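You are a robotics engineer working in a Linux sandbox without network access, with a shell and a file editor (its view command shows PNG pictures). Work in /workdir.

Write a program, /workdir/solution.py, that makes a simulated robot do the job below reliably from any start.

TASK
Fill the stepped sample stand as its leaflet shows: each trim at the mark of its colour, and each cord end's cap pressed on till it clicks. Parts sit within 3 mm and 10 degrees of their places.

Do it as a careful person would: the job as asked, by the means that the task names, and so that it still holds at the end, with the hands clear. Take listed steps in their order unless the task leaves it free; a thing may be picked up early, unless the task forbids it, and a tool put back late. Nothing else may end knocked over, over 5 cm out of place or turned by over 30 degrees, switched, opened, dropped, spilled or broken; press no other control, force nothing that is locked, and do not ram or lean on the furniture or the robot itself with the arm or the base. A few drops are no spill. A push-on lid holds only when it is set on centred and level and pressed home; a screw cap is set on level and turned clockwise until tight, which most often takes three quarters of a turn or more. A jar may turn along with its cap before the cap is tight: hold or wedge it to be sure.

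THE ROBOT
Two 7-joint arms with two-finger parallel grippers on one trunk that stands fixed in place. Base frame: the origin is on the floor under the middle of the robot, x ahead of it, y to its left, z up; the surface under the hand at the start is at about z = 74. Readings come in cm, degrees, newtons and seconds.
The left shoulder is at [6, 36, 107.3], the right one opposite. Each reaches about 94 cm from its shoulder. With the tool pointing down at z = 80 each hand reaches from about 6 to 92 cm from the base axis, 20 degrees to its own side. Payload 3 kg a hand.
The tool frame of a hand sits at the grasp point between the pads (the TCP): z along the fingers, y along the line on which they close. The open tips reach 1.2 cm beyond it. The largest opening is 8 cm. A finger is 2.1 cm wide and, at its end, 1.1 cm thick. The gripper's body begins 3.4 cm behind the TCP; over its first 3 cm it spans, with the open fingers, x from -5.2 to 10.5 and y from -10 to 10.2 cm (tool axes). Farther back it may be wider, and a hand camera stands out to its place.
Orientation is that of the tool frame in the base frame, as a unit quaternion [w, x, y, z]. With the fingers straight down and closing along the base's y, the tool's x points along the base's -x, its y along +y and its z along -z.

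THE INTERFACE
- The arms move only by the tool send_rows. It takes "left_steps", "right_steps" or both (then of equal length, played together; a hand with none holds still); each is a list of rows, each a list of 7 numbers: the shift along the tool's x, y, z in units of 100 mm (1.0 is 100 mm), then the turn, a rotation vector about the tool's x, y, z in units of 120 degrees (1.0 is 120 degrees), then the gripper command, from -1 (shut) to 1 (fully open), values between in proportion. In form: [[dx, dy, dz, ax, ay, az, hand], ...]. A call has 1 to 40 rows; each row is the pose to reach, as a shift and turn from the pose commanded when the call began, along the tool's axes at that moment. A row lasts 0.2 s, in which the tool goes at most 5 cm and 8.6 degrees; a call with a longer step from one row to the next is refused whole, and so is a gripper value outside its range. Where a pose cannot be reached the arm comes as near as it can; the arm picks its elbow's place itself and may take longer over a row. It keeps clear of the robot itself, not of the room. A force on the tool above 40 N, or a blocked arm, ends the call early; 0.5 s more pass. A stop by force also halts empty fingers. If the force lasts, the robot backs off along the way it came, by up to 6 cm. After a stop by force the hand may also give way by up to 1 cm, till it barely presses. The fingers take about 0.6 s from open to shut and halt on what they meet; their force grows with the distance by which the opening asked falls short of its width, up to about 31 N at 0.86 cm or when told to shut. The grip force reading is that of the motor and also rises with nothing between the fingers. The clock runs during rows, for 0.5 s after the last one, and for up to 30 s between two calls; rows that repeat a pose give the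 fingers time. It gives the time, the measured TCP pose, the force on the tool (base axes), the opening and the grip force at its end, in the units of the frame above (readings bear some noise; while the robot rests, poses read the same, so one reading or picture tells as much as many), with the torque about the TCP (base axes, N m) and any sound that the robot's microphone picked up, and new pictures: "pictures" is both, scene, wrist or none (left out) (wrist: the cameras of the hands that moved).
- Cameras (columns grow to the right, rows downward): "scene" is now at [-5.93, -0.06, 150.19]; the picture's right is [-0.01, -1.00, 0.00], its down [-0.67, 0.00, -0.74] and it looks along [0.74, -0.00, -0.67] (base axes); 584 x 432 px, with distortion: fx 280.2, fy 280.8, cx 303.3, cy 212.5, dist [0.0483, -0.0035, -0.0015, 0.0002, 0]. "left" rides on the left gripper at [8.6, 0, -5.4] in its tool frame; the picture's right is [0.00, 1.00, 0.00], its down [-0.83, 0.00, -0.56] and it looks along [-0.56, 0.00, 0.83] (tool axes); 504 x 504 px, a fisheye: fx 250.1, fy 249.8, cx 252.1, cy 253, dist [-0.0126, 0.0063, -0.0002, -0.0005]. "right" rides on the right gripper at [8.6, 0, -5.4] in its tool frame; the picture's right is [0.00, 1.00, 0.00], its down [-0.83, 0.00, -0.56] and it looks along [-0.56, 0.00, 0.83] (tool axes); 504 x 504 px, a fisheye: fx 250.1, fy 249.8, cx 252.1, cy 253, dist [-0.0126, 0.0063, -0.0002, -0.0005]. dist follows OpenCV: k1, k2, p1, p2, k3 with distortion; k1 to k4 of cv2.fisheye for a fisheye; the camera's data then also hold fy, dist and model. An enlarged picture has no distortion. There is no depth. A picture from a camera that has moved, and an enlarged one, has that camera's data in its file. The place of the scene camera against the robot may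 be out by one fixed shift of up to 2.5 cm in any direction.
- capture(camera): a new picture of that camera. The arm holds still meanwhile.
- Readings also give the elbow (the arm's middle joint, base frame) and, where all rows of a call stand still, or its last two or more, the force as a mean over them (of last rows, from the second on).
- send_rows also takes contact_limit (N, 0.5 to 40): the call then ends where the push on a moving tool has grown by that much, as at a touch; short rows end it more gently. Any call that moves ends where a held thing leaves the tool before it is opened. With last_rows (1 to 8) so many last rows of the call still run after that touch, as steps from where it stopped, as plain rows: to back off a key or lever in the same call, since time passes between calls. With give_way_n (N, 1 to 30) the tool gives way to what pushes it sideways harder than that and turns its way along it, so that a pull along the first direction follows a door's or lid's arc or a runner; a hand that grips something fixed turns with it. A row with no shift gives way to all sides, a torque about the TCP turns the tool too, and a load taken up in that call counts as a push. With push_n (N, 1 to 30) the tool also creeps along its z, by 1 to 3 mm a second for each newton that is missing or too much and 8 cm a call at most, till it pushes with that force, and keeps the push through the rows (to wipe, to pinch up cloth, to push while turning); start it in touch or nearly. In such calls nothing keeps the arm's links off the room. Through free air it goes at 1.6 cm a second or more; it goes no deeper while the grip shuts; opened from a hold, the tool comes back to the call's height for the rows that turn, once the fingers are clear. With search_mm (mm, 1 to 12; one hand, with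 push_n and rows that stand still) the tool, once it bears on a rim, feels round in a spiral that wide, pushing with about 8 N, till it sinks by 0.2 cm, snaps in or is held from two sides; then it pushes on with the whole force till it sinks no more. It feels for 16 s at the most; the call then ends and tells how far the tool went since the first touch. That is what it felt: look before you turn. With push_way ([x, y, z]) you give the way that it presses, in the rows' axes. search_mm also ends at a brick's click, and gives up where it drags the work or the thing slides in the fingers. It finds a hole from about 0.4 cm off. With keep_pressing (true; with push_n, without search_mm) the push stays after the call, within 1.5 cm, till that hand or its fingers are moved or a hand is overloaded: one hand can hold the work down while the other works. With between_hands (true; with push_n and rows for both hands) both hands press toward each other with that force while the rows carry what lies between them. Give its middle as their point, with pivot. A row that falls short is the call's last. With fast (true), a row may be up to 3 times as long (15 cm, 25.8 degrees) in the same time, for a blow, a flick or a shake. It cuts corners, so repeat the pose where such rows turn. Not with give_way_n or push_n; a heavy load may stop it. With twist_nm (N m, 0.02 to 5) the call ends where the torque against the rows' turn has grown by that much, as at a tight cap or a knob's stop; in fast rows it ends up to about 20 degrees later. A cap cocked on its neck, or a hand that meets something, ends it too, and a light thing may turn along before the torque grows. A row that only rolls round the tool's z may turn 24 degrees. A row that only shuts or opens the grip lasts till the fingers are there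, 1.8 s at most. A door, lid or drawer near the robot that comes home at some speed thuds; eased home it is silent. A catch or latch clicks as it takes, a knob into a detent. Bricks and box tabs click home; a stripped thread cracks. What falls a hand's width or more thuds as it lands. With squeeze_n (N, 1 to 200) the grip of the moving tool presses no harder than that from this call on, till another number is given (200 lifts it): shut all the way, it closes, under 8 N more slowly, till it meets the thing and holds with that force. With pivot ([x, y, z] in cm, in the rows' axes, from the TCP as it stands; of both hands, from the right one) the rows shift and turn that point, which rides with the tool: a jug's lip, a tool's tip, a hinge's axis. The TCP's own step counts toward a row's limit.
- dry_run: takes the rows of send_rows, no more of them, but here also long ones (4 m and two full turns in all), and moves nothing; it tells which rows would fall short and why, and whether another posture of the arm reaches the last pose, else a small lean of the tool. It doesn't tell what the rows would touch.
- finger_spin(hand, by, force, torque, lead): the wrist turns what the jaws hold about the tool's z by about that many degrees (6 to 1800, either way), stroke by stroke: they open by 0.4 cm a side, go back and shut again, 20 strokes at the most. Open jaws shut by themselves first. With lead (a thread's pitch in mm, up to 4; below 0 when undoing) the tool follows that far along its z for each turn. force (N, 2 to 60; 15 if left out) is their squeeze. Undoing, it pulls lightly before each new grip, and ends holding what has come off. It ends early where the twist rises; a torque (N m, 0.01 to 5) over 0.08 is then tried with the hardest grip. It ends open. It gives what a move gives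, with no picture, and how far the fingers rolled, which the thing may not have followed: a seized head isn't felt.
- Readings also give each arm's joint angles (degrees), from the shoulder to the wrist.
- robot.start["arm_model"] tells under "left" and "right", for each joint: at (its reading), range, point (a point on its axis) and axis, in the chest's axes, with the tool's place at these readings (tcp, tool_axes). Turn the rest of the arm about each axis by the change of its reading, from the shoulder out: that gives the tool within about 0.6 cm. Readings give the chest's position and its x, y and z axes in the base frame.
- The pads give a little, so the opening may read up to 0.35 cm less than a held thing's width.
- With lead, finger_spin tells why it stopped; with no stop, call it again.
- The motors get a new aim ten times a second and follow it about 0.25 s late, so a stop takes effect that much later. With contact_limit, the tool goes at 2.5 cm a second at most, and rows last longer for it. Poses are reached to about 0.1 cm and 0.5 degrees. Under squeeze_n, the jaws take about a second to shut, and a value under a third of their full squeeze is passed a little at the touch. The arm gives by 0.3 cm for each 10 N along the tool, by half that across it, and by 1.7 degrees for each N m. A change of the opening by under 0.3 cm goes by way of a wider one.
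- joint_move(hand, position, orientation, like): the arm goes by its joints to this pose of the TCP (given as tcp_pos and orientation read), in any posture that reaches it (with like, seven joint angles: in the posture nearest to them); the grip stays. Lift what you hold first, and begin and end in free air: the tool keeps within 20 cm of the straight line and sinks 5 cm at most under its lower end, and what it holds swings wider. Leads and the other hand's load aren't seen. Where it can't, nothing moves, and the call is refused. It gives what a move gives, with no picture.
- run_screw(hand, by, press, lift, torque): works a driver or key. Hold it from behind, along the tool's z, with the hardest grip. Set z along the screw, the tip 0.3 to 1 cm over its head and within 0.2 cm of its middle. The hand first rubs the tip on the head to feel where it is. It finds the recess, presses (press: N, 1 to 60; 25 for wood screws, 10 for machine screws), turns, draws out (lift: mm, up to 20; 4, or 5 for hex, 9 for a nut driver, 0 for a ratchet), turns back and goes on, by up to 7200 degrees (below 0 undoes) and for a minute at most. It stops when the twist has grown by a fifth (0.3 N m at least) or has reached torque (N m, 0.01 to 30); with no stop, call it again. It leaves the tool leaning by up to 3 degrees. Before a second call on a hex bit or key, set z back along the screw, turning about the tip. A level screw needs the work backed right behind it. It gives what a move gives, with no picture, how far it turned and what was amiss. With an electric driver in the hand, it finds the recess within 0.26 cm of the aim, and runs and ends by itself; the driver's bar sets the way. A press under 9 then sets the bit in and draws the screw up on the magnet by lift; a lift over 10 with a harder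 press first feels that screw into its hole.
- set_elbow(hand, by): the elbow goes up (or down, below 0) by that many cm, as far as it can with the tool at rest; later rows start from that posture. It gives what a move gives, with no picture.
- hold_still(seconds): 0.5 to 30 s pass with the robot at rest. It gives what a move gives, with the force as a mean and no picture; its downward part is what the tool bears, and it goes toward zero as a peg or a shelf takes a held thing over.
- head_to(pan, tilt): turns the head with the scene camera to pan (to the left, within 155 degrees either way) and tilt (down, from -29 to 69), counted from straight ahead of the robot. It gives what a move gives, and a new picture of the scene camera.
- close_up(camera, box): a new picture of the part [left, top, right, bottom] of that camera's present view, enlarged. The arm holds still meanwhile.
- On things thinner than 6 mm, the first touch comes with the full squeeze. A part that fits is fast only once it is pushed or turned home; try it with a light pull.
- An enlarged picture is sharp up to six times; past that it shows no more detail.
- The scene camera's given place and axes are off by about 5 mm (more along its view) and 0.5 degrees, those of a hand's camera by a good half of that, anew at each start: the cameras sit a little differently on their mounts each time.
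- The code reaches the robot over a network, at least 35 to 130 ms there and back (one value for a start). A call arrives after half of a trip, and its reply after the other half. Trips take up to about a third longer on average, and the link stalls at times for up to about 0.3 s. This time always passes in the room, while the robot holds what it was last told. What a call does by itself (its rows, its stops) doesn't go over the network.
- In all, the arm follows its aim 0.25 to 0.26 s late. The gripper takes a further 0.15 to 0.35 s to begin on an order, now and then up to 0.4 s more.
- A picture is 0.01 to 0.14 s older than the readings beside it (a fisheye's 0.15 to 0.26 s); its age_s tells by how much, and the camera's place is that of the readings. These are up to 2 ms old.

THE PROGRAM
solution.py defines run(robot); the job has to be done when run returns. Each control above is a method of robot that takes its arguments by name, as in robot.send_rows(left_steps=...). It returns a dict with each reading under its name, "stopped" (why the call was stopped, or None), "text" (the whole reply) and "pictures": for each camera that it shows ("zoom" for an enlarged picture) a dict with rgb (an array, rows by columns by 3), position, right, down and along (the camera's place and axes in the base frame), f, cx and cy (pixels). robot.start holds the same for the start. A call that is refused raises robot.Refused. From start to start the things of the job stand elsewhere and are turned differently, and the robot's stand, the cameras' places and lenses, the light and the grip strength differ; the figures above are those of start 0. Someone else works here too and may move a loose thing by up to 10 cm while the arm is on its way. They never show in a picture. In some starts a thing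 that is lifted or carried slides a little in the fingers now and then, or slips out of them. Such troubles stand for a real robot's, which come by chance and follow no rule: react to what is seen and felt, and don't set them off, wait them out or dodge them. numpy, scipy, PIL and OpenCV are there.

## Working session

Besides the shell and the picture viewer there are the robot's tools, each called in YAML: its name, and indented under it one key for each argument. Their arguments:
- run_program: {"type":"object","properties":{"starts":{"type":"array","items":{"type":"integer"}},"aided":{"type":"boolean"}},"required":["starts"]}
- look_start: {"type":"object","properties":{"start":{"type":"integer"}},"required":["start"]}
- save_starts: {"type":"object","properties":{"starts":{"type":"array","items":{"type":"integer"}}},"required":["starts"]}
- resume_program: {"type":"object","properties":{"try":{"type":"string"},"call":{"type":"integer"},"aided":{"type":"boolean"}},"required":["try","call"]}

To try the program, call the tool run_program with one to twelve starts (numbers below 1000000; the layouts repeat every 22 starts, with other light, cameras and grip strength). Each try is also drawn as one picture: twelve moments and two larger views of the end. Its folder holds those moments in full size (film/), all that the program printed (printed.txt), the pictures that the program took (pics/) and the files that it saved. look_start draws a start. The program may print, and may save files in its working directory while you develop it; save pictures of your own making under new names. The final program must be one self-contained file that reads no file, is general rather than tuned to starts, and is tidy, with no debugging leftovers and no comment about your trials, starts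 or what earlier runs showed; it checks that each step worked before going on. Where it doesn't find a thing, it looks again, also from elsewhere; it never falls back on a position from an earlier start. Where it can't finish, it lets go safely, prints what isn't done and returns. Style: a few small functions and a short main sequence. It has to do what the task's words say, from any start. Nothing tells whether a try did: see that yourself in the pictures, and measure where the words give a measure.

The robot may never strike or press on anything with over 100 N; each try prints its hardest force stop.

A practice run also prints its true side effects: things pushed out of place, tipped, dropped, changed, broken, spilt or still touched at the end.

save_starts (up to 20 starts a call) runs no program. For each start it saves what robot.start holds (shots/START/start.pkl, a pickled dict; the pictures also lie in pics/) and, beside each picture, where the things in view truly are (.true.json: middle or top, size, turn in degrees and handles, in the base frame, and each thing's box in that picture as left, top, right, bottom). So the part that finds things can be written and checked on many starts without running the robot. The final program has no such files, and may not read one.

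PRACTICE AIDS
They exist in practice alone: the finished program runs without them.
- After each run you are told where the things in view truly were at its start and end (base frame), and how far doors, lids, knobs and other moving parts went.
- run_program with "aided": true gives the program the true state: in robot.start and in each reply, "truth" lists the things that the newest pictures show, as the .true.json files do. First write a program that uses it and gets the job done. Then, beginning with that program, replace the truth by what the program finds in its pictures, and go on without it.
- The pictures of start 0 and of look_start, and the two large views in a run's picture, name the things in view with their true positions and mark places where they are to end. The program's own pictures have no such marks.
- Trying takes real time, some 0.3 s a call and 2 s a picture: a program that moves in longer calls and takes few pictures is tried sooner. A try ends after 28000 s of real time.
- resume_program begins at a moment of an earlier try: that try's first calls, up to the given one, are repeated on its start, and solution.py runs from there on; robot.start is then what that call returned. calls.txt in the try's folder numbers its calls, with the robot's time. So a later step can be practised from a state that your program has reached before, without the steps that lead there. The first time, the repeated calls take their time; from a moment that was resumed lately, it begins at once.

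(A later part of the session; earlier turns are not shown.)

```bash
cd /workdir && cat -n dev/sol.py | sed -n 340,720p
```

```text
   340	        return self.view(reply["pictures"]["zoom"])
   341	
   342	    def spare_reach(self, frames):
   343	        """By how much the arm could stretch further at these poses."""
   344	        offset = frames[..., :3, 3] - (6, 36 * self.sign, 107.3)
   345	        along = (offset * frames[..., :3, 2]).sum(-1)
   346	        return 71.9 - np.hypot(along - 20.7, np.sqrt((offset ** 2).sum(-1) - along ** 2) - 8.8)
   347	
   348	    def find_stand(self):
   349	        for x, y in ((75, 9), (68, 2), (76, 18), (60, 12)):
   350	            self.travel(tool((x, y * self.sign, 92)) @ spun(180), 95)
   351	            view = self.look()
   352	            stand = search_stand(view, pose((x, 0, TABLE_Z + STEP_HEIGHT)), 14, 21)
   353	            if len(see_marks(view, stand)) >= 5:
   354	                return view, stand
   355	        raise Trouble("the stand is not to be seen")
   356	
   357	    def calibrate(self):
   358	        """Finds the stand, and the camera's seat and cast, from views on both sides of a half turn of the wrist."""
   359	        view, stand = self.find_stand()
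   360	        pictures, side = [view.picture], self.sign
   361	        for x, y, z, yaw, pitch, roll in ((-1, 3, 12, -30, 5, 180), (-9, 12, 17, 0, 0, 90), (0, 7, 13, 0, 15, 0),
   362	                                          (2, 1, 12, -35, 30, 0), (3, 3, 11, 5, 55, 0)):
   363	            self.move(stand @ tool((x, y * side, z), yaw * side, pitch) @ spun(-roll * side), rest=2)
   364	            pictures.append(self.look().picture)
   365	
   366	        def errors(x):
   367	            marks = [mark_errors(View(p, x[:6]), stand @ pose(x[6:9], turn(0, 0, x[9])), found) for p, found in seen]
   368	            return np.r_[np.vstack(marks).ravel(), x[:6] * 0.15, x[8] * 0.5]
   369	
   370	        x, self.stand = np.zeros(10), None
   371	        for _ in range(3):
   372	            views = [View(picture, self.mount) for picture in pictures]
   373	            seen = [(v.picture, see_marks(v, search_stand(v, stand, 2.5, 1.5) if self.stand is None else self.stand))
   374	                    for v in views]
   375	            seen = [(picture, found) for picture, found in seen if len(found) >= 3]
   376	            if len(seen) < 3:
   377	                raise Trouble("too few marks show")
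   378	            x = least_squares(errors, x, loss="soft_l1", f_scale=0.05).x
   379	            self.mount, self.stand = x[:6], stand @ pose(x[6:9], turn(0, 0, x[9]))
   380	        white = np.median([mark[2] for _, found in seen for mark in found.values()], 0)
   381	        self.balance = white.mean() / white
   382	        return [(number, mark[1] * self.balance) for _, found in seen for number, mark in found.items()]
   383	
   384	    def see_stand(self, view, spot):
   385	        """The stand's pose as this very view has it, going most by the marks near a spot; None if it does not show."""
   386	        for reach, swing, least in ((0, 0, 4), (1.5, 3, 4), (13, 30, 5), (0, 0, 3)):
   387	            stand = search_stand(view, self.stand, reach, swing) if reach else self.stand
   388	            found = see_marks(view, stand)
   389	            if len(found) >= least:
   390	                break
   391	        else:
   392	            return None
   393	        weights = 1 / (1 + norm(placed(stand, MARKS[list(found)]) - spot, axis=1, keepdims=True) / 8)
   394	
   395	        def errors(x):
   396	            return np.r_[(mark_errors(view, stand @ pose(x[:3], turn(0, 0, x[3])), found) * weights).ravel(),
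   397	                         x * (0.05, 0.05, 0.2, 0.03)]
   398	
   399	        x = least_squares(errors, np.zeros(4), loss="soft_l1", f_scale=0.03).x
   400	        return stand @ pose(x[:3], turn(0, 0, x[3]))
   401	
   402	
   403	# ---------------------------------------------------------------- the job
   404	
   405	def grip_on(part, pitch):
   406	    """The hand's pose on an upright part, with the pads' lowest corner in its middle plane."""
   407	    return tool((0, 0, part.low), 0, pitch) @ pose((1.05, 0, -1.2))
   408	
   409	
   410	def clearance(frame, width, points):
   411	    """The least distance between the points and a hand that is about to close on that width."""
   412	    a = width / 2
   413	    boxes = np.array([[(-1.05, a, 0.2), (1.05, a + 1.8, 1.2)], [(-1.05, a, -1.2), (1.05, a + 2.4, 0.2)],
   414	                      [(-1.3, a, -3.4), (1.3, a + 3.2, -1.2)], [(-3.2, -1, -12), (3.2, 10.2, -3.3)],
   415	                      [(-5.2, -1, -8.3), (0, 4, -4.5)], [(0, -1, -8), (10.5, 3, -4.7)]])
   416	    local = placed(inv(frame), points[norm(points - frame[:3, 3], axis=1) < 13])[:, None]
   417	    local[..., 1] = np.abs(local[..., 1])
   418	    return norm(local - np.clip(local, boxes[:, 0], boxes[:, 1]), axis=-1).min(initial=9)
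   419	
   420	
   421	class Job:
   422	    def __init__(self, robot):
   423	        self.arms = [Arm(robot, "left"), Arm(robot, "right")]
   424	        self.busy, self.parts, self.colours = None, [], []
   425	
   426	    def use(self, arm):
   427	        if self.busy not in (None, arm):
   428	            self.busy.park()
   429	        self.busy = arm
   430	
   431	    def read_stand(self):
   432	        inks = []
   433	        for arm in self.arms:
   434	            arm.move(pose((55, 40 * arm.sign, 100), arm.aim[:3, :3]))
   435	        for arm in self.arms[::-1]:
   436	            self.use(arm)
   437	            inks += arm.calibrate()
   438	        if len({number for number, _ in inks}) < len(MARKS):
   439	            raise Trouble("not all the marks can be read")
   440	        self.colours = [name_colour(np.median([ink for n, ink in inks if n == k], 0)) for k in range(len(MARKS))]
   441	        self.parts = list_parts(self.colours)
   442	
   443	    def follow_stand(self, arm, view, spot):
   444	        """Keeps up with the stand, which is loose, and with what is on it; gives its pose as the view has it."""
   445	        stand = arm.see_stand(view, spot)
   446	        if stand is None:
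   447	            return arm.stand
   448	        shift = raised(stand, arm.stand[2, 3] - stand[2, 3]) @ inv(arm.stand)
   449	        for other in self.arms:
   450	            other.stand = shift @ other.stand
   451	        for part in self.parts:
   452	            if part.on_stand:
   453	                part.pose = shift @ part.pose
   454	        return stand
   455	
   456	    def forget(self):
   457	        """Drops the places of the loose parts, as one that has moved may have had others go along."""
   458	        for part in self.parts:
   459	            if not part.on_stand:
   460	                part.pose = None
   461	
   462	    # ------------------------------------------------------------ finding parts
   463	
   464	    def masks(self, arm, view, part):
   465	        """Where a view shows the part's colour, and where that tells something: not on its like that is known."""
   466	        known = [placed(arm.stand, mark + block((-0.7, -1.3, 0), (0.7, 1.3, 0)))
   467	                 for mark, colour in zip(MARKS, self.colours) if colour == part.colour]
   468	        known += [view.fingers] * (part.colour == "black")
   469	        for other in self.parts:
   470	            if other is not part and other.pose is not None and other.colour == part.colour:
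   471	                known.append(placed(other.pose, other.shape * (1.15, 1.15, 1.05)))
   472	            if part.colour == "black" and other.kind != "cap":
   473	                size = np.ptp(other.shape, axis=(0, 1)) / 2 * (1, 1, 0) + 0.5 * other.flat
   474	                known.append(placed(arm.stand @ other.home, block(-size * (1, 1, 0), size + (0, 0, 0.3))))
   475	        return view, view.likeness(part.colour), 1 - view.silhouette(*known)
   476	
   477	    def support(self, arm, views, spot):
   478	        """The height on which a thing at that spot rests, and whether that is a board's."""
   479	        x, y, _ = placed(inv(arm.stand), spot)
   480	        step, top = np.searchsorted(STEP_EDGES, x), arm.stand[2, 3]
   481	        if 1 <= step <= 3 and abs(y) < STAND_HALF_WIDTH:
   482	            return top + 1.6 * (step - 1), False
   483	        board, t = top - STEP_HEIGHT + BOARD_HEIGHT, np.linspace(0, 2 * np.pi, 40)
   484	        around = np.c_[spot[0] + 1.8 * np.cos(t), spot[1] + 1.8 * np.sin(t), board + 0 * t][None]
   485	        wooden = np.mean([view.sample(around, view.likeness("wood")) for view in views]) > 0.3
   486	        return (board if wooden else top - STEP_HEIGHT), wooden
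   487	
   488	    def spots(self, arm, views, part, centre):
   489	        """The middles of the patches on which all views agree that they have the part's colour."""
   490	        axes = [np.arange(c - r, c + r, 0.2) for c, r in zip(centre, (19, 15))] + [TABLE_Z + np.arange(0.3, 7, 0.3)]
   491	        grid = np.stack(np.meshgrid(*axes, indexing="ij"), -1)
   492	        votes = [view.sample(grid.reshape(len(grid), -1, 3), seen * care)
   493	                 for view, seen, care in (self.masks(arm, view, part) for view in views)]
   494	        labels = ndimage.label(np.min(votes, 0).reshape(grid.shape[:3]) > 0.5, np.ones((3, 3, 3)))[0]
   495	        sizes = np.bincount(labels.ravel())
   496	        return [grid[labels == k].mean(0) for k in np.flatnonzero((sizes > 25) & (sizes < 12000))]
   497	
   498	    def match(self, arm, views, part, spot):
   499	        """The pose in which the part best explains the patch at a spot: (score, pose, depth in a collar)."""
   500	        crops = [self.masks(arm, view.crop(spot, part.width / 2 + 1.5), part) for view in views]
   501	        z, wooden = self.support(arm, views, spot)
   502	        part.sunk = 0.6 if wooden and part.kind not in ("cap", "bead") else 0.0
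   503	        ray = spot - np.mean([view.eye for view in views], 0)
   504	        spot = spot + ray * (z + part.showing()[..., 2].mean() - spot[2]) / ray[2]
   505	        guesses = [pose((*spot[:2], z), turn(0, 0, yaw)) for yaw in (range(-90, 90, 12) if part.flat else [0])]
   506	        start = max(guesses, key=lambda guess: overlap(crops, placed(guess, part.showing())))
   507	        frame, score = fit(crops, part.showing(), start, (1, 1, 0, 0, 0, 20 * part.flat), (6, 2))
   508	        return score, frame, part.sunk
   509	
   510	    def survey(self, arm, centre):
   511	        """Looks round a spot from two sides, for all parts whose place is not known."""
   512	        self.use(arm)
   513	        views = []
   514	        for aside in (-6, 6):
   515	            arm.travel(tool((centre[0] - 4, centre[1] + aside, TABLE_Z + 17), 0, 25), 88, opening=8)
   516	            views.append(arm.look())
   517	        lost = [part for part in self.parts if part.pose is None]
   518	        matches = [(*self.match(arm, views, part, spot), part) for part in lost
   519	                   for spot in self.spots(arm, views, part, centre)]
   520	        for score, frame, sunk, part in sorted(matches, key=lambda match: -match[0]):
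   521	            taken = any(norm(other.pose[:2, 3] - frame[:2, 3]) < 1.5 for other in lost if other.pose is not None)
   522	            if score > 0.5 and part.pose is None and not taken:
   523	                part.pose, part.sunk = frame, sunk
   524	
   525	    def find(self, part):
   526	        for arm in self.arms if part.flat else self.arms[::-1]:
   527	            for centre in LOOKOUTS[arm.side]:
   528	                if part.pose is None:
   529	                    self.survey(arm, centre)
   530	        if part.pose is None:
   531	            raise Trouble("it is not to be seen")
   532	
   533	    def close_look(self, arm, view, part, guess, slack):
   534	        centre, radius = placed(guess, part.showing().mean((0, 1))), part.width / 2 + 1.3
   535	        crop = arm.zoom(view, centre, radius).crop(centre, radius)
   536	        return fit([self.masks(arm, crop, part)], part.showing(), guess, slack)
   537	
   538	    # ------------------------------------------------------------ planning
   539	
   540	    def obstacles(self, arm, part):
   541	        x, y = np.meshgrid(np.arange(STEP_EDGES[1], STEP_EDGES[3], 0.8), np.linspace(-1, 1, 37) * STAND_HALF_WIDTH)
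   542	        steps = np.c_[x.ravel(), y.ravel(), 1.6 + 1.6 * (x.ravel() > STEP_EDGES[2])]
   543	        return np.vstack([placed(arm.stand, steps)] + [
   544	            placed(other.pose, other.shape * (1, narrow, 1)).reshape(-1, 3) for other in self.parts
   545	            if other is not part and other.pose is not None and not (part.kind == "cap" and other.kind == "bell"
   546	                                                                     and other.colour == part.colour and other.done)
   547	            for narrow in ((1, 0.5, 0) if other.flat else (1,))])
   548	
   549	    def best_turn(self, arm, part, frame, grip, points):
   550	        """The part's pose, turned in one of the ways that are alike, that suits the hand best: (merit, pose)."""
   551	        turns = (0, 180) if part.flat else np.arange(-45, 46, 7.5) - heading(frame)
   552	        options = [(-np.inf, frame)]
   553	        for option in (frame @ spun(angle) for angle in turns):
   554	            hand = option @ grip
   555	            reach = arm.spare_reach(hand)
   556	            if reach > 0 and abs(heading(option)) < 60:
   557	                room = clearance(hand, part.width, points)
   558	                options.append((min(reach / 1.5, (room - 0.1) / 0.5, 1) - abs(heading(option)) / 500, option))
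   559	        return max(options, key=lambda option: option[0])
   560	
   561	    def plan(self, part, start, seat):
   562	        """The best way to take the part from a pose to a seat of the stand: (merit, arm, grip, start, seat)."""
   563	        options = []
   564	        for arm in self.arms:
   565	            points = self.obstacles(arm, part)
   566	            for pitch in range(16, 54, 2):
   567	                grip = grip_on(part, pitch)
   568	                (first, source), (second, goal) = (self.best_turn(arm, part, frame, grip, points)
   569	                                                   for frame in (start, arm.stand @ seat))
   570	                merit = min(first, second) - abs(pitch - 25) / 200 - abs(start[1, 3] - 30 * arm.sign) / 1000
   571	                options.append((merit, arm, grip, source, inv(arm.stand) @ goal))
   572	        return max(options, key=lambda option: option[0])
   573	
   574	    def route(self, part):
   575	        """The next move of a part: home, or into a free slot from which the other hand can take it home."""
   576	        options = [self.plan(part, part.pose, part.home)]
   577	        if options[0][0] < 0 and part.flat:
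   578	            for other in self.parts:
   579	                slot = self.arms[0].stand @ other.home
   580	                if other.flat and other is not part and other.width >= part.width and not any(
   581	                        p.pose is not None and norm(p.pose[:3, 3] - slot[:3, 3]) < 1.5 for p in self.parts):
   582	                    merit, *way = self.plan(part, part.pose, other.home)
   583	                    merit = min(merit, self.plan(part, slot, part.home)[0]) - (other.width - part.width) / 10
   584	                    options.append((merit, *way))
   585	        return max(options, key=lambda option: option[0])
   586	
   587	    def safe_height(self, arm, part, target, below):
   588	        """The TCP's height for going to a target with something that reaches `below` it."""
   589	        points = self.obstacles(arm, part)
   590	        line = np.linspace(arm.aim[:2, 3], target[:2, 3], 25)
   591	        near = norm(points[:, None, :2] - line, axis=-1).min(1) < 7
   592	        return points[near, 2].max(initial=TABLE_Z + 4) + 1.0 + below
   593	
   594	    # ------------------------------------------------------------ moving parts
   595	
   596	    def pick(self, arm, part, grip):
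   597	        """Takes the part; gives its pose in the hand."""
   598	        for _ in range(3):
   599	            hover = raised(part.pose @ grip, HOVER)
   600	            arm.travel(hover, self.safe_height(arm, part, hover, 3), opening=part.width + 1.2, rest=2)
   601	            guess, part.pose, part.on_stand = part.pose, None, False
   602	            frame, score = self.close_look(arm, arm.look(), part, guess, (1, 1, 0, 0, 0, 20 * part.flat))
   603	            if score < 0.45:
   604	                raise Trouble("it is no longer where it was")
   605	            part.pose = frame
   606	            if norm(frame[:3, 3] - guess[:3, 3]) < 0.5:
   607	                break
   608	        target = part.pose @ grip
   609	        arm.move(raised(target, HOVER - 0.3), rest=0)
   610	        reached = arm.ease(raised(target, 0.7), 7) and arm.ease(target, 7)
   611	        if reached:
   612	            arm.grip(0)
   613	        frame, part.pose, part.sunk = part.pose, None, 0.0
   614	        if not reached or abs(arm.gap - part.width) > 0.35:
   615	            self.let_go(arm, part)
   616	            raise Trouble("the fingers did not get round it")
   617	        return inv(arm.pose) @ frame
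   618	
   619	    def let_go(self, arm, part):
   620	        arm.grip(part.width + 0.9)
   621	        arm.move(raised(arm.aim, HOVER), step=1.5)
   622	
   623	    def carry(self, arm, part, held, frame):
   624	        """Brings the held part to a pose."""
   625	        target = frame @ inv(held)
   626	        arm.travel(target, self.safe_height(arm, part, target, target[2, 3] - frame[2, 3] + 0.5), rest=2)
   627	        if arm.gap < part.width - 0.6:
   628	            raise Trouble("it slipped out")
   629	
   630	    def feel_foot(self, arm, part, held, seat):
   631	        """Touches the mark before a seat with the held part; gives its pose in the hand, put right in height."""
   632	        ground = arm.stand @ pose((-2.2, 0, 0)) @ seat
   633	        self.carry(arm, part, held, raised(ground, 1.8))
   634	        if arm.move(raised(arm.aim, -0.8), raised(arm.aim, -3.0), step=(0.2, 0.08), rest=0, contact_limit=3):
   635	            return held
   636	        frame = arm.pose @ held
   637	        return inv(arm.pose) @ raised(frame, ground[2, 3] - frame[2, 3])
   638	
   639	    def lower(self, arm, part, target):
   640	        """Lowers the held part to a pose of the hand, feeling round if it lands on a rim; tells whether it is in."""
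   641	        def home():
   642	            return "snap" in arm.heard if part.kind == "cap" else arm.pose[2, 3] - target[2, 3] < 0.2
   643	
   644	        arm.heard, down = "", (target[:3, :3].T @ (0, 0, -1)).tolist()
   645	        arm.move(raised(target, part.entry + 1.3), step=1.5, rest=0)
   646	        if arm.ease(raised(target, part.entry + 0.45), 6):
   647	            arm.move(raised(target, part.entry + 0.15), raised(target, -1.4), step=0.09, rest=0,
   648	                     contact_limit=14 if part.kind == "cap" else 6)
   649	        if arm.gap < part.width - 0.6:
   650	            raise Trouble("it slipped out")
   651	        if not home():
   652	            arm.move(arm.aim, rest=2, push_n=20 if part.kind == "cap" else 12, search_mm=3.5, push_way=down)
   653	        return home()
   654	
   655	    def insert(self, arm, part, held, seat):
   656	        """Carries the held part to a seat and puts it in, aiming anew each time that it stays out."""
   657	        arm.move(raised(arm.aim, 1.2), step=0.15, rest=0)
   658	        aside = np.copysign(STAND_HALF_WIDTH + 3, seat[1, 3]) - seat[1, 3] if part.colour == "black" else 0
   659	        for attempt in range(6):
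   660	            if attempt and part.kind != "cap":
   661	                held = self.feel_foot(arm, part, held, seat)
   662	            self.carry(arm, part, held, arm.stand @ pose((0 if part.flat else -3, aside, part.entry + 1.3)) @ seat)
   663	            view = arm.look()
   664	            goal = self.follow_stand(arm, view, placed(arm.stand, seat[:3, 3])) @ seat
   665	            slack = (0.3, 0.05, 0.2 if attempt and part.kind == "cap" else 0.01, 1, 4 if part.flat else 1, 1)
   666	            frame, score = self.close_look(arm, view, part, arm.pose @ held, slack)
   667	            if score > 0.6:
   668	                held = inv(arm.pose) @ frame
   669	            if self.lower(arm, part, goal @ inv(held)):
   670	                return True
   671	            arm.move(raised(goal @ inv(held), part.entry + 1.3), step=0.2, rest=0)
   672	        return False
   673	
   674	    def check(self, arm, part, seat):
   675	        """Looks whether the part stands in a seat."""
   676	        goal = arm.stand @ seat
   677	        arm.move(tool(goal[:3, 3] + (-12, 0, 7), 0, 30), rest=2)
   678	        view = arm.look()
   679	        goal = self.follow_stand(arm, view, goal[:3, 3]) @ seat
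   680	        part.sunk = 0.0 if part.kind == "bead" else part.entry
   681	        frame, score = self.close_look(arm, view, part, goal, (1, 1, 0, 0, 0, 10 * part.flat))
   682	        if score < 0.45 or norm(frame[:3, 3] - goal[:3, 3]) > 0.5:
   683	            raise Trouble("it did not stay in its place")
   684	        part.pose, part.on_stand, part.done = goal, True, norm(seat[:3, 3] - part.home[:3, 3]) < 0.1
   685	
   686	    def shift(self, part):
   687	        """One move of a part, checked by a look at where it was left."""
   688	        merit, arm, grip, source, seat = self.route(part)
   689	        if merit < -0.3:
   690	            raise Trouble("no hand can get at it")
   691	        self.use(arm)
   692	        part.pose = source
   693	        held = self.pick(arm, part, grip)
   694	        source = arm.pose @ held
   695	        if not self.insert(arm, part, held, seat):
   696	            self.carry(arm, part, held, raised(source, part.entry + 1.3))
   697	            self.lower(arm, part, source @ inv(held))
   698	            self.let_go(arm, part)
   699	            raise Trouble("it does not go in")
   700	        self.let_go(arm, part)
   701	        self.check(arm, part, seat)
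   702	
   703	    def fill(self, kind):
   704	        """Puts in all the parts of a kind, the nearest first, so that none stands in the hand's way."""
   705	        for _ in range(12):
   706	            waiting = [part for part in self.parts if part.kind == kind and not part.done
   707	                       and (kind != "cap" or self.parts[self.parts.index(part) - 3].done)]
   708	            if not waiting:
   709	                return
   710	            try:
   711	                for part in waiting:
   712	                    self.find(part)
   713	                part = min(waiting, key=lambda part: part.pose[0, 3] - 100 * (part.pose[2, 3] > TABLE_Z + 2))
   714	                self.shift(part)
   715	            except Trouble as trouble:
   716	                print(f"{part}: {trouble}")
   717	                self.forget()
   718	
   719	
   720	def run(robot):
```

```bash
cd /workdir && cat dev/dbg.py; cat dev/ed.py; cat dev/summ.py; cat dev/offl.py; cat dev/exp3.py; ls dev; ls runs | tail -30; nproc
```

```text
# ================= DEBUG =================
import pickle as _pk, time as _time, traceback as _tb, functools as _ft
_LOGF=None; _N=[0]; _TILES=[]; _REC=[]; _T=[0.0]; _TRUTH=[None]
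def _log(*a):
    global _LOGF
    if _LOGF is None: _LOGF=open('dbg.txt','w')
    print('#%d'%_N[0],*a,file=_LOGF,flush=True)
np.set_printoptions(precision=2,suppress=True,linewidth=200)
class _Proxy:
    def __init__(s,r): s.r=r; s.start=r.start; s.Refused=r.Refused
    def __getattr__(s,n):
        f=getattr(s.r,n)
        def g(**k):
            r=f(**k); _N[0]+=1; _T[0]=r.get('t',_T[0])
            if r.get('truth'): _TRUTH[0]=r['truth']
            h=[l for l in r['text'].splitlines() if l.startswith('heard')]
            if r.get('stopped') or h:
                side='left' if 'left_steps' in k else 'right'
                _log('   stop',side,(r.get('stopped') or '').replace('the force on the tool','F').replace('the commanded pose','cmd').replace('changed by as much as was asked; cmd now lies on the row\'s line, as far along as the tool got','limit')[11:130],h,np.array(r[side+'_tcp_pos']),'F',np.array(r[side+'_ft_force']),'gap',r[side+'_finger_gap'])
            return r
        return g
def _tile(crop,seen,care,pieces,text):
    im=np.uint8(np.clip(crop.rgb,0,255)); m=np.uint8(np.dstack([seen*255,seen*255,np.maximum(seen*255,(1-care)*150)])*np.where(care>0.5,1,.6)[...,None])
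    cs=cv2.findContours(np.uint8(crop.silhouette(pieces)>.5),cv2.RETR_LIST,cv2.CHAIN_APPROX_NONE)[0]; cv2.drawContours(m,cs,-1,(255,0,255))
    t=cv2.resize(np.hstack([im,m]),(280,140),interpolation=cv2.INTER_AREA); cv2.putText(t,text,(2,11),0,.38,(0,255,255)); _TILES.append(t)
_fit=fit; _LAST=[None]
def fit(crops,shape,start,slack,*a):
    r=_fit(crops,shape,start,slack,*a); _LAST[0]=(crops,shape,start,slack,r); return r
def _wrap(cls,name,after):
    f=getattr(cls,name)
    def g(s,*a,**k):
        try: r=f(s,*a,**k)
        except Trouble as e: _log(name,'TROUBLE',e); raise
        after(s,r,*a,**k); return r
    setattr(cls,name,g)
def _cl(s,r,arm,view,part,guess,slack,*a,**k):
    crops,shape,start,_,_=_LAST[0]; D=inv(guess)@r[0]; tag='held' if arm.opening==0 else 'look'
    _log('  ',tag,part,'sc %.2f'%r[1],'d',D[:3,3],rotvec(D).round(1),'at',r[0][:3,3],'gap',arm.gap)
    _tile(*crops[0],placed(r[0],shape),'%d %s %s %.2f'%(_N[0],tag,part.kind,r[1]))
    c=crops[0][0]; z=_ZOOM[0]; tr=min(_TRUTH[0],key=lambda t:norm(t['centre']-placed(r[0],np.array([0,0,part.shape[...,2].max()/2])))) if _TRUTH[0] else None
    if tr: _log('     true',np.array(tr['centre'])-placed(r[0],np.array([0,0,part.shape[...,2].max()/2])),'tilt',tr['tilt'],'yaw',tr['yaw']+90)
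    _REC.append(dict(n=_N[0],tag=tag,kind=part.kind,colour=part.colour,pic={**z.picture,'rgb':cv2.imencode('.png',z.picture['rgb'])[1]},mount=arm.mount,balance=arm.balance,gap=arm.gap,shape=shape,guess=guess,slack=slack,fit=r,tool=arm.pose,stand=arm.stand,local=_LOCAL[0],truth=tr,side=arm.side,
       others=[(p.kind,p.colour,p.pose) for p in s.parts if p is not part],index=s.parts.index(part),colours=s.colours,sunk=part.sunk))
_ZOOM=[None]; _LOCAL=[None]
_wrap(Arm,'zoom',lambda s,r,*a:_ZOOM.__setitem__(0,r))
_wrap(Job,'close_look',_cl)
_wrap(Arm,'calibrate',lambda s,r:_log('cal',s.side,s.mount,s.stand[:3,3],'%.2f'%heading(s.stand)))
def _ss(s,r,v,spot):
    if r is None: _log('   stand NOT SEEN'); _LOCAL[0]=s.stand; return
    _log('   stand',r[:3,3]-s.stand[:3,3],'%.2f'%heading(r),len(see_marks(v,r))); _LOCAL[0]=r
_wrap(Arm,'see_stand',_ss)
_wrap(Job,'lower',lambda s,r,arm,p,T:_log('   LOWER',p,r,arm.pose[:3,3]-T[:3,3],'F',np.array(arm.reply[arm.side+'_ft_force']),arm.heard,[l[-22:] for l in arm.reply['text'].splitlines() if 'first touch' in l],_J(arm)))
_wrap(Job,'feel_foot',lambda s,r,arm,p,held,seat:_log('   FOOT',(arm.pose@r)[:3,3]-(arm.pose@held)[:3,3]))
_wrap(Job,'survey',lambda s,r,arm,c,*a:_log('survey',arm.side,c,[(str(p),*p.pose[:3,3].round(1).tolist()) for p in s.parts if p.pose is not None and not p.done and norm(p.pose[:2,3]-c)<22]))
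_wrap(Job,'route',lambda s,r,p:_log('route',p,'%.2f'%r[0],r[1].side,'pitch %.0f'%np.degrees(np.arctan2(r[2][0,2],-r[2][2,2])),'from',r[3][:3,3],'%.0f'%heading(r[3]),'to',r[4][:3,3],'%.0f'%heading(r[4]),'t',_T[0]))
_wrap(Job,'shift',lambda s,r,p:None)
_wrap(Job,'match',lambda s,r,arm,v,p,spot:_log('   match',p,'%.2f'%r[0],r[1][:3,3]) if 0.3<r[0]<0.65 else None)
_wrap(Arm,'grip',lambda s,r,o:_log('   grip',s.gap,s.pose[:3,3],'F',np.array(s.reply[s.side+'_ft_force']),_J(s)) if o==0 else None)
_J=lambda s:np.int32(s.reply[s.side+'_joint angles'])
_send=Arm.send
def _s(s,path,options):
    r=_send(s,path,options); e=inv(path[-1])@s.pose
    if options: _log('   guard',r,s.pose[:3,3]-path[-1][:3,3]) if r else None
    elif r and (norm(e[:3,3])>0.8 or norm(rotvec(e))>1.5): _log('   OFF',s.side,s.pose[:3,3]-path[-1][:3,3],rotvec(e),_J(s),[l for l in s.reply['text'].splitlines() if 'reach' in l])
    return r
Arm.send=_s
_TR=[0]; _MAXTR=1
class _Abort(BaseException): pass
def _ti(s,*a):
    Exception.__init__(s,*a); _TR[0]+=1
    if _TR[0]>_MAXTR: _log('ABORT at',*a); raise _Abort()
Trouble.__init__=_ti
_run=run
def run(robot):
    t=_time.time()
    try: _run(_Proxy(robot))
    except _Abort: print('abort')
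    except Exception: _log(_tb.format_exc()); print('EXC',_tb.format_exc()[-300:])
    _log('NOTE',[(t['name'],t['centre'],t['yaw'],t['tilt']) for t in _TRUTH[0] or [] if t['tilt']>8]) if _TR[0] else None
    _log('end t',_T[0],'real %.0f'%(_time.time()-t))
    _pk.dump(_REC,open('rec.pkl','wb'))
    for k in range(0,len(_TILES),30):
        T=_TILES[k:k+30]; T+=[T[0]*0]*(-len(T)%5)
        cv2.imwrite('tiles%d.jpg'%(k//30),np.vstack([np.hstack(T[i:i+5]) for i in range(0,len(T),5)])[...,::-1])
class Ed:
    def __init__(s,f='/workdir/dev/sol.py'): s.f=f; s.t=open(f).read()
    def rep(s,a,b):
        assert s.t.count(a)==1,(s.t.count(a),a); s.t=s.t.replace(a,b)
    def between(s,a,b,new):
        assert s.t.count(a)==1,(s.t.count(a),a); i=s.t.index(a); j=s.t.index(b,i+1) if b else len(s.t); s.t=s.t[:i]+new+s.t[j:]
    def save(s): open(s.f,'w').write(s.t)
import sys,glob,re,numpy as np
np.set_printoptions(precision=2,suppress=True,linewidth=200)
def vec(s): return np.array([float(v) for v in s.split()])
G={};L={};H={}
for d in sorted(sum([glob.glob(p) for p in sys.argv[1:]],[])):
    ls=open(d+'/dbg.txt').read().splitlines(); n=s=0; ev=[]; part=''
    for i,l in enumerate(ls):
        if ' route ' in l: part=' '.join(l.split()[2:4]); kind=part.split()[1]
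        if 'LOWER' in l:
            n+=1; s+='ch:' in l or "[' [" in l; e=vec(re.search(r'(?:True|False) \[(.*?)\]',l)[1])
            if 'False' in l: ev.append(l.split()[0]+' '+part+' stuck %s'%e)
            else: L.setdefault(kind,[]).append([*e,'ch:' in l or "[' [" in l])
        if 'FOOT' in l or 'TROUBLE' in l and 'shift' in l or 'NOT SEEN' in l or 'Traceback' in l or 'NOTE' in l: ev.append(' '.join(l.split())[:110])
        if ' grip ' in l and 'guard True' in ls[i-1]: G.setdefault(kind,[]).append(vec(re.search(r'\[(.*?)\]',ls[i-1])[1]))
        if '   held ' in l:
            sc=float(re.search(r'sc (\S+)',l)[1]); m=re.findall(r'\[(.*?)\]',l); D=vec(m[0]); R=vec(m[1])
            t=vec(re.search(r'\[(.*?)\]',ls[i+1])[1]) if ' true ' in ls[i+1] else None
            if t is not None: H.setdefault(kind,[]).append(t)
            if sc<.8 or abs(D).max()>.22 or abs(R).max()>4 or t is not None and abs(t-[0,.03,.12]).max()>.22: ev.append('%s %s held sc %.2f d %s %s true %s'%(l.split()[0],part,sc,D,R,' '.join(ls[i+1].split()[2:]) if t is not None else ''))
        if '  look ' in l:
            sc=float(re.search(r'sc (\S+)',l)[1]); D=vec(re.findall(r'\[(.*?)\]',l)[0])
            if sc<.62 or abs(D).max()>.5: ev.append(' '.join(l.split())[:70])
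        if ' stand [' in l and abs(vec(re.search(r'\[(.*?)\]',l)[1])).max()>.35: ev.append(' '.join(l.split()))
    print(d[5:],'lowers',n,'searches',s,ls[-1]); [print('    ',e) for e in ev]
for name,T in (('grip err',G),('lower',L),('held true-fit',H)):
    print(name,'; '.join('%s %s±%s'%(k,np.mean(v,0),np.std(v,0)[:3]) for k,v in T.items()))
import sys; sys.path.insert(0,'/workdir/dev')
import sol; from sol import *
import pickle,glob,types
np.set_printoptions(precision=2,suppress=True,linewidth=200)
def load(pat):
    for f in sorted(glob.glob(pat+'/rec.pkl')):
        for r in pickle.load(open(f,'rb')): r['run']=f.split('/')[-2]; yield r
def scene(r):
    job=Job.__new__(Job); job.colours=r['colours']; job.parts=list_parts(r['colours']); part=job.parts[r['index']]; part.sunk=r['sunk']
    for p,o in zip([p for p in job.parts if p is not part],r['others']): p.pose=o[2]
    arm=Arm.__new__(Arm); arm.side=r['side']; arm.mount=r['mount']; arm.balance=r['balance']; arm.stand=r['stand']
    q=Rotation.from_matrix(r['tool'][:3,:3]).as_quat(); arm.reply={arm.side+'_tcp_pos':r['tool'][:3,3],arm.side+'_orientation':[q[3],*q[:3]],arm.side+'_finger_gap':r['gap']}
    view=arm.view({**r['pic'],'rgb':cv2.imdecode(r['pic']['rgb'],1)}); return job,arm,part,view
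import json
def picture(f):
    d=json.load(open(f[:-4]+'.json')); d=dict(d.get('camera',d)); d['rgb']=cv2.imread(f)[...,::-1].copy(); return d

import os
_st=int(os.path.basename(os.getcwd()).split('start')[-1]) if 'start' in os.getcwd() else -1
def _probe(robot):
    a=Arm(robot,'left'); a.move(pose((55,40,100),a.aim[:3,:3])); a.move(pose((80,54,90),a.aim[:3,:3]),opening=4)
    for p in (15,22,28,35,45,55):
        guess=max(1.5,10.5*np.sin(np.radians(p))-3.4*np.cos(np.radians(p)))
        a.move(raised(a.aim,3),tool((80,54,74+guess+3.5),0,p)@spun(180),tool((80,54,74+guess+.7),0,p)@spun(180))
        a.move(raised(a.aim,-3.8),step=.1,rest=0,contact_limit=3)
        P=a.pose; _log('PROBE',p,'z %.2f'%(P[2,3]-74),'pitch %.1f'%np.degrees(np.arctan2(P[0,2],-P[2,2])),_J(a))
    a.move(raised(a.aim,8))
def _bells(robot):
    job=Job(robot); job.read_stand()
    for p in job.parts:
        if p.flat: p.pose,p.done,p.on_stand=job.arms[1].stand@p.home,True,True
    tr=Arm.travel
    def travel(a,T,h,**k):
        try: tr(a,T,h,**k); _log('J',a.pose[:3,3].round(),_J(a),np.int32(a.reply['right_elbow']))
        except Trouble:
            w=inv(a.aim)@raised(T,5); _log('DRY',robot.dry_run(right_steps=[np.r_[w[:3,3]/10,rotvec(w)/120,1].tolist()])['text'][-700:])
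            a.reply=robot.set_elbow(hand='right',by=20); _log('ELBOW',_J(a),a.reply['right_elbow']); a.aim=a.pose
            tr(a,T,h,**k); _log('CURED',_J(a))
    Arm.travel=travel
    job.fill('bell')
_run=_probe if _st==22 else _bells
__pycache__
base.py
dbg.py
ed.py
exp1.py
exp2.py
exp3.py
mk.sh
mont.py
offl.py
see.py
sol.py
sol_v1.py
sol_v2.py
summ.py
survey.py
014_start1
014_start2
014_start3
015_start0
015_start1
015_start2
015_start3
015_start4
015_start5
016_start22
016_start3
016_start4
016_start6
016_start7
016_start8
017_start10
017_start11
017_start12
017_start13
017_start14
017_start15
017_start16
017_start17
017_start18
017_start19
017_start9
018_start17
019_start14
019_start17
019_start22
2
```

View /workdir/start0/pics/000_scene.png

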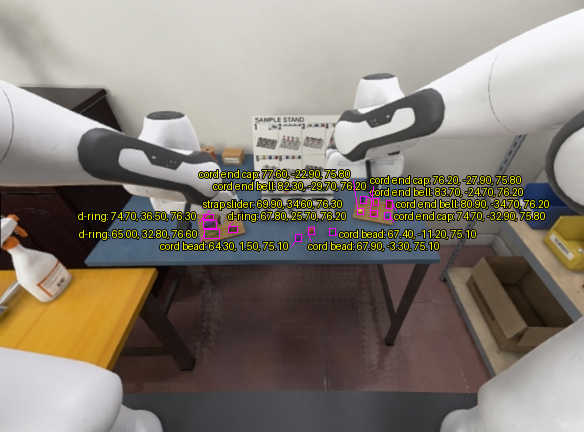

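```bash
cd /workdir && sed -n 720,740p dev/sol.py; ls runs/017_start14 | head -30; ls runs/016_start6/pics | tail; cat runs/016_start6/dbg.txt | tail -40 | cut -c1-220
```

```text
def run(robot):
    job = Job(robot)
    job.read_stand()
    for kind in ("D-ring", "slider", "bell", "cap", "bead"):
        job.fill(kind)
    job.busy.park()
calls.txt
dbg.txt
film
film.png
pics
printed.txt
rec.pkl
solution.py
tiles0.jpg
tiles1.jpg
276_left.json
276_left.png
280_right.json
280_right.png
282_right.json
282_right.png
284_right.json
284_right.png
286_right.json
286_right.png
#187      true [ 0.02  0.03 -0.01] tilt 0 yaw 34.0
#189    guard True [ 0.16 -0.05 -0.17]
#190    guard True [0.02 0.1  0.07]
#191    grip 3.39 [77.58 29.74 77.66] F [ 0.  -0.1 -0.6]
#193    stop left row 8 (left hand): the held thing left the tool; cmd is now the measured one [] [82.16 14.06 85.48] F [ 1.  -0.4 -0.9] gap 0.0
#193 shift TROUBLE stopped in row 8 (left hand): the held thing left the tool; the commanded pose is now the measured one
#197    match orange slider 0.51 [68.15 15.18 73.96]
#197    match orange slider 0.46 [77.68 30.07 74.86]
#197    match orange bead 0.49 [77.89 29.97 74.86]
#197 survey left (72, 31) [('orange bead', 68.0, 15.0, 74.0)]
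#198    OFF left [0.21 0.41 0.4 ] [-0.15  0.07 -0.39]
#200    OFF left [-0.32  0.35  0.19] [-0.15  0.07 -0.39]
#201 survey left (68, 9) [('green bead', 61.5, 1.4, 74.0), ('orange bead', 68.0, 15.0, 74.0), ('purple bead', 69.4, -7.5, 74.0)]
#206    match yellow cap 0.61 [ 86.02 -26.54  74.77]
#206 survey right (72, -27) [('red bell', 82.8, -31.1, 74.8), ('blue bell', 88.2, -22.1, 74.8), ('yellow bell', 85.5, -26.6, 74.8), ('red cap', 80.0, -23.3, 74.8), ('blue cap', 77.3, -27.7, 74.8), ('yellow cap', 82.7, -1
#210 survey right (68, -7) [('red cap', 80.0, -23.3, 74.8), ('yellow cap', 82.7, -18.8, 74.8), ('green bead', 61.5, 1.4, 74.0), ('purple bead', 69.4, -7.5, 74.0)]
#212    OFF left [0.33 0.18 0.29] [-0.2   0.41 -0.16]
#214    OFF left [-0.27  0.29  0.23] [-0.2   0.41 -0.16]
#215    match orange slider 0.51 [68.14 15.19 73.96]
#215    match orange slider 0.46 [77.71 30.07 74.86]
#215    match orange bead 0.48 [77.92 29.96 74.86]
#215 survey left (72, 31) [('orange bead', 68.0, 15.0, 74.0)]
#218    OFF left [0.12 0.49 0.14] [-0.31  0.41 -0.19]
#219 survey left (68, 9) [('green bead', 61.5, 1.4, 74.0), ('orange bead', 68.0, 15.0, 74.0), ('purple bead', 69.4, -7.5, 74.0)]
#220    OFF left [-0.19  0.42 -0.16] [-0.09  0.15 -0.13]
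#224    match yellow cap 0.61 [ 86.05 -26.57  74.77]
#224 survey right (72, -27) [('red bell', 82.8, -31.1, 74.8), ('blue bell', 88.3, -22.1, 74.8), ('yellow bell', 85.6, -26.6, 74.8), ('red cap', 80.0, -23.3, 74.8), ('blue cap', 77.3, -27.8, 74.8), ('yellow cap', 82.7, -1
#228 survey right (68, -7) [('red cap', 80.0, -23.3, 74.8), ('yellow cap', 82.7, -18.8, 74.8), ('green bead', 61.5, 1.4, 74.0), ('purple bead', 69.4, -7.5, 74.0)]
#233    match orange slider 0.51 [68.17 15.15 73.96]
#233    match orange slider 0.46 [77.71 30.07 74.86]
#233    match orange bead 0.48 [77.91 29.96 74.86]
#233 survey left (72, 31) [('orange bead', 68.0, 15.0, 74.0)]
#236    OFF left [-0.09  0.34  0.62] [ 0.02  0.29 -0.11]
#237 survey left (68, 9) [('green bead', 61.5, 1.4, 74.0), ('orange bead', 68.0, 15.0, 74.0), ('purple bead', 69.4, -7.5, 74.0)]
#242    match yellow cap 0.64 [ 86.03 -26.58  74.77]
#242 survey right (72, -27) [('red bell', 82.8, -31.1, 74.8), ('blue bell', 88.2, -22.1, 74.8), ('yellow bell', 85.5, -26.6, 74.8), ('red cap', 80.0, -23.3, 74.8), ('blue cap', 77.3, -27.8, 74.8), ('yellow cap', 82.7, -1
#245    OFF right [-0.05 -0.43  0.13] [-0.05  0.07  0.22]
#246 survey right (68, -7) [('red cap', 80.0, -23.3, 74.8), ('yellow cap', 82.7, -18.8, 74.8), ('green bead', 61.5, 1.4, 74.0), ('orange bead', 68.0, 15.0, 74.0), ('purple bead', 69.4, -7.5, 74.0)]
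#246 ABORT at it is not to be seen
#246 end t 451.4 real 605
```

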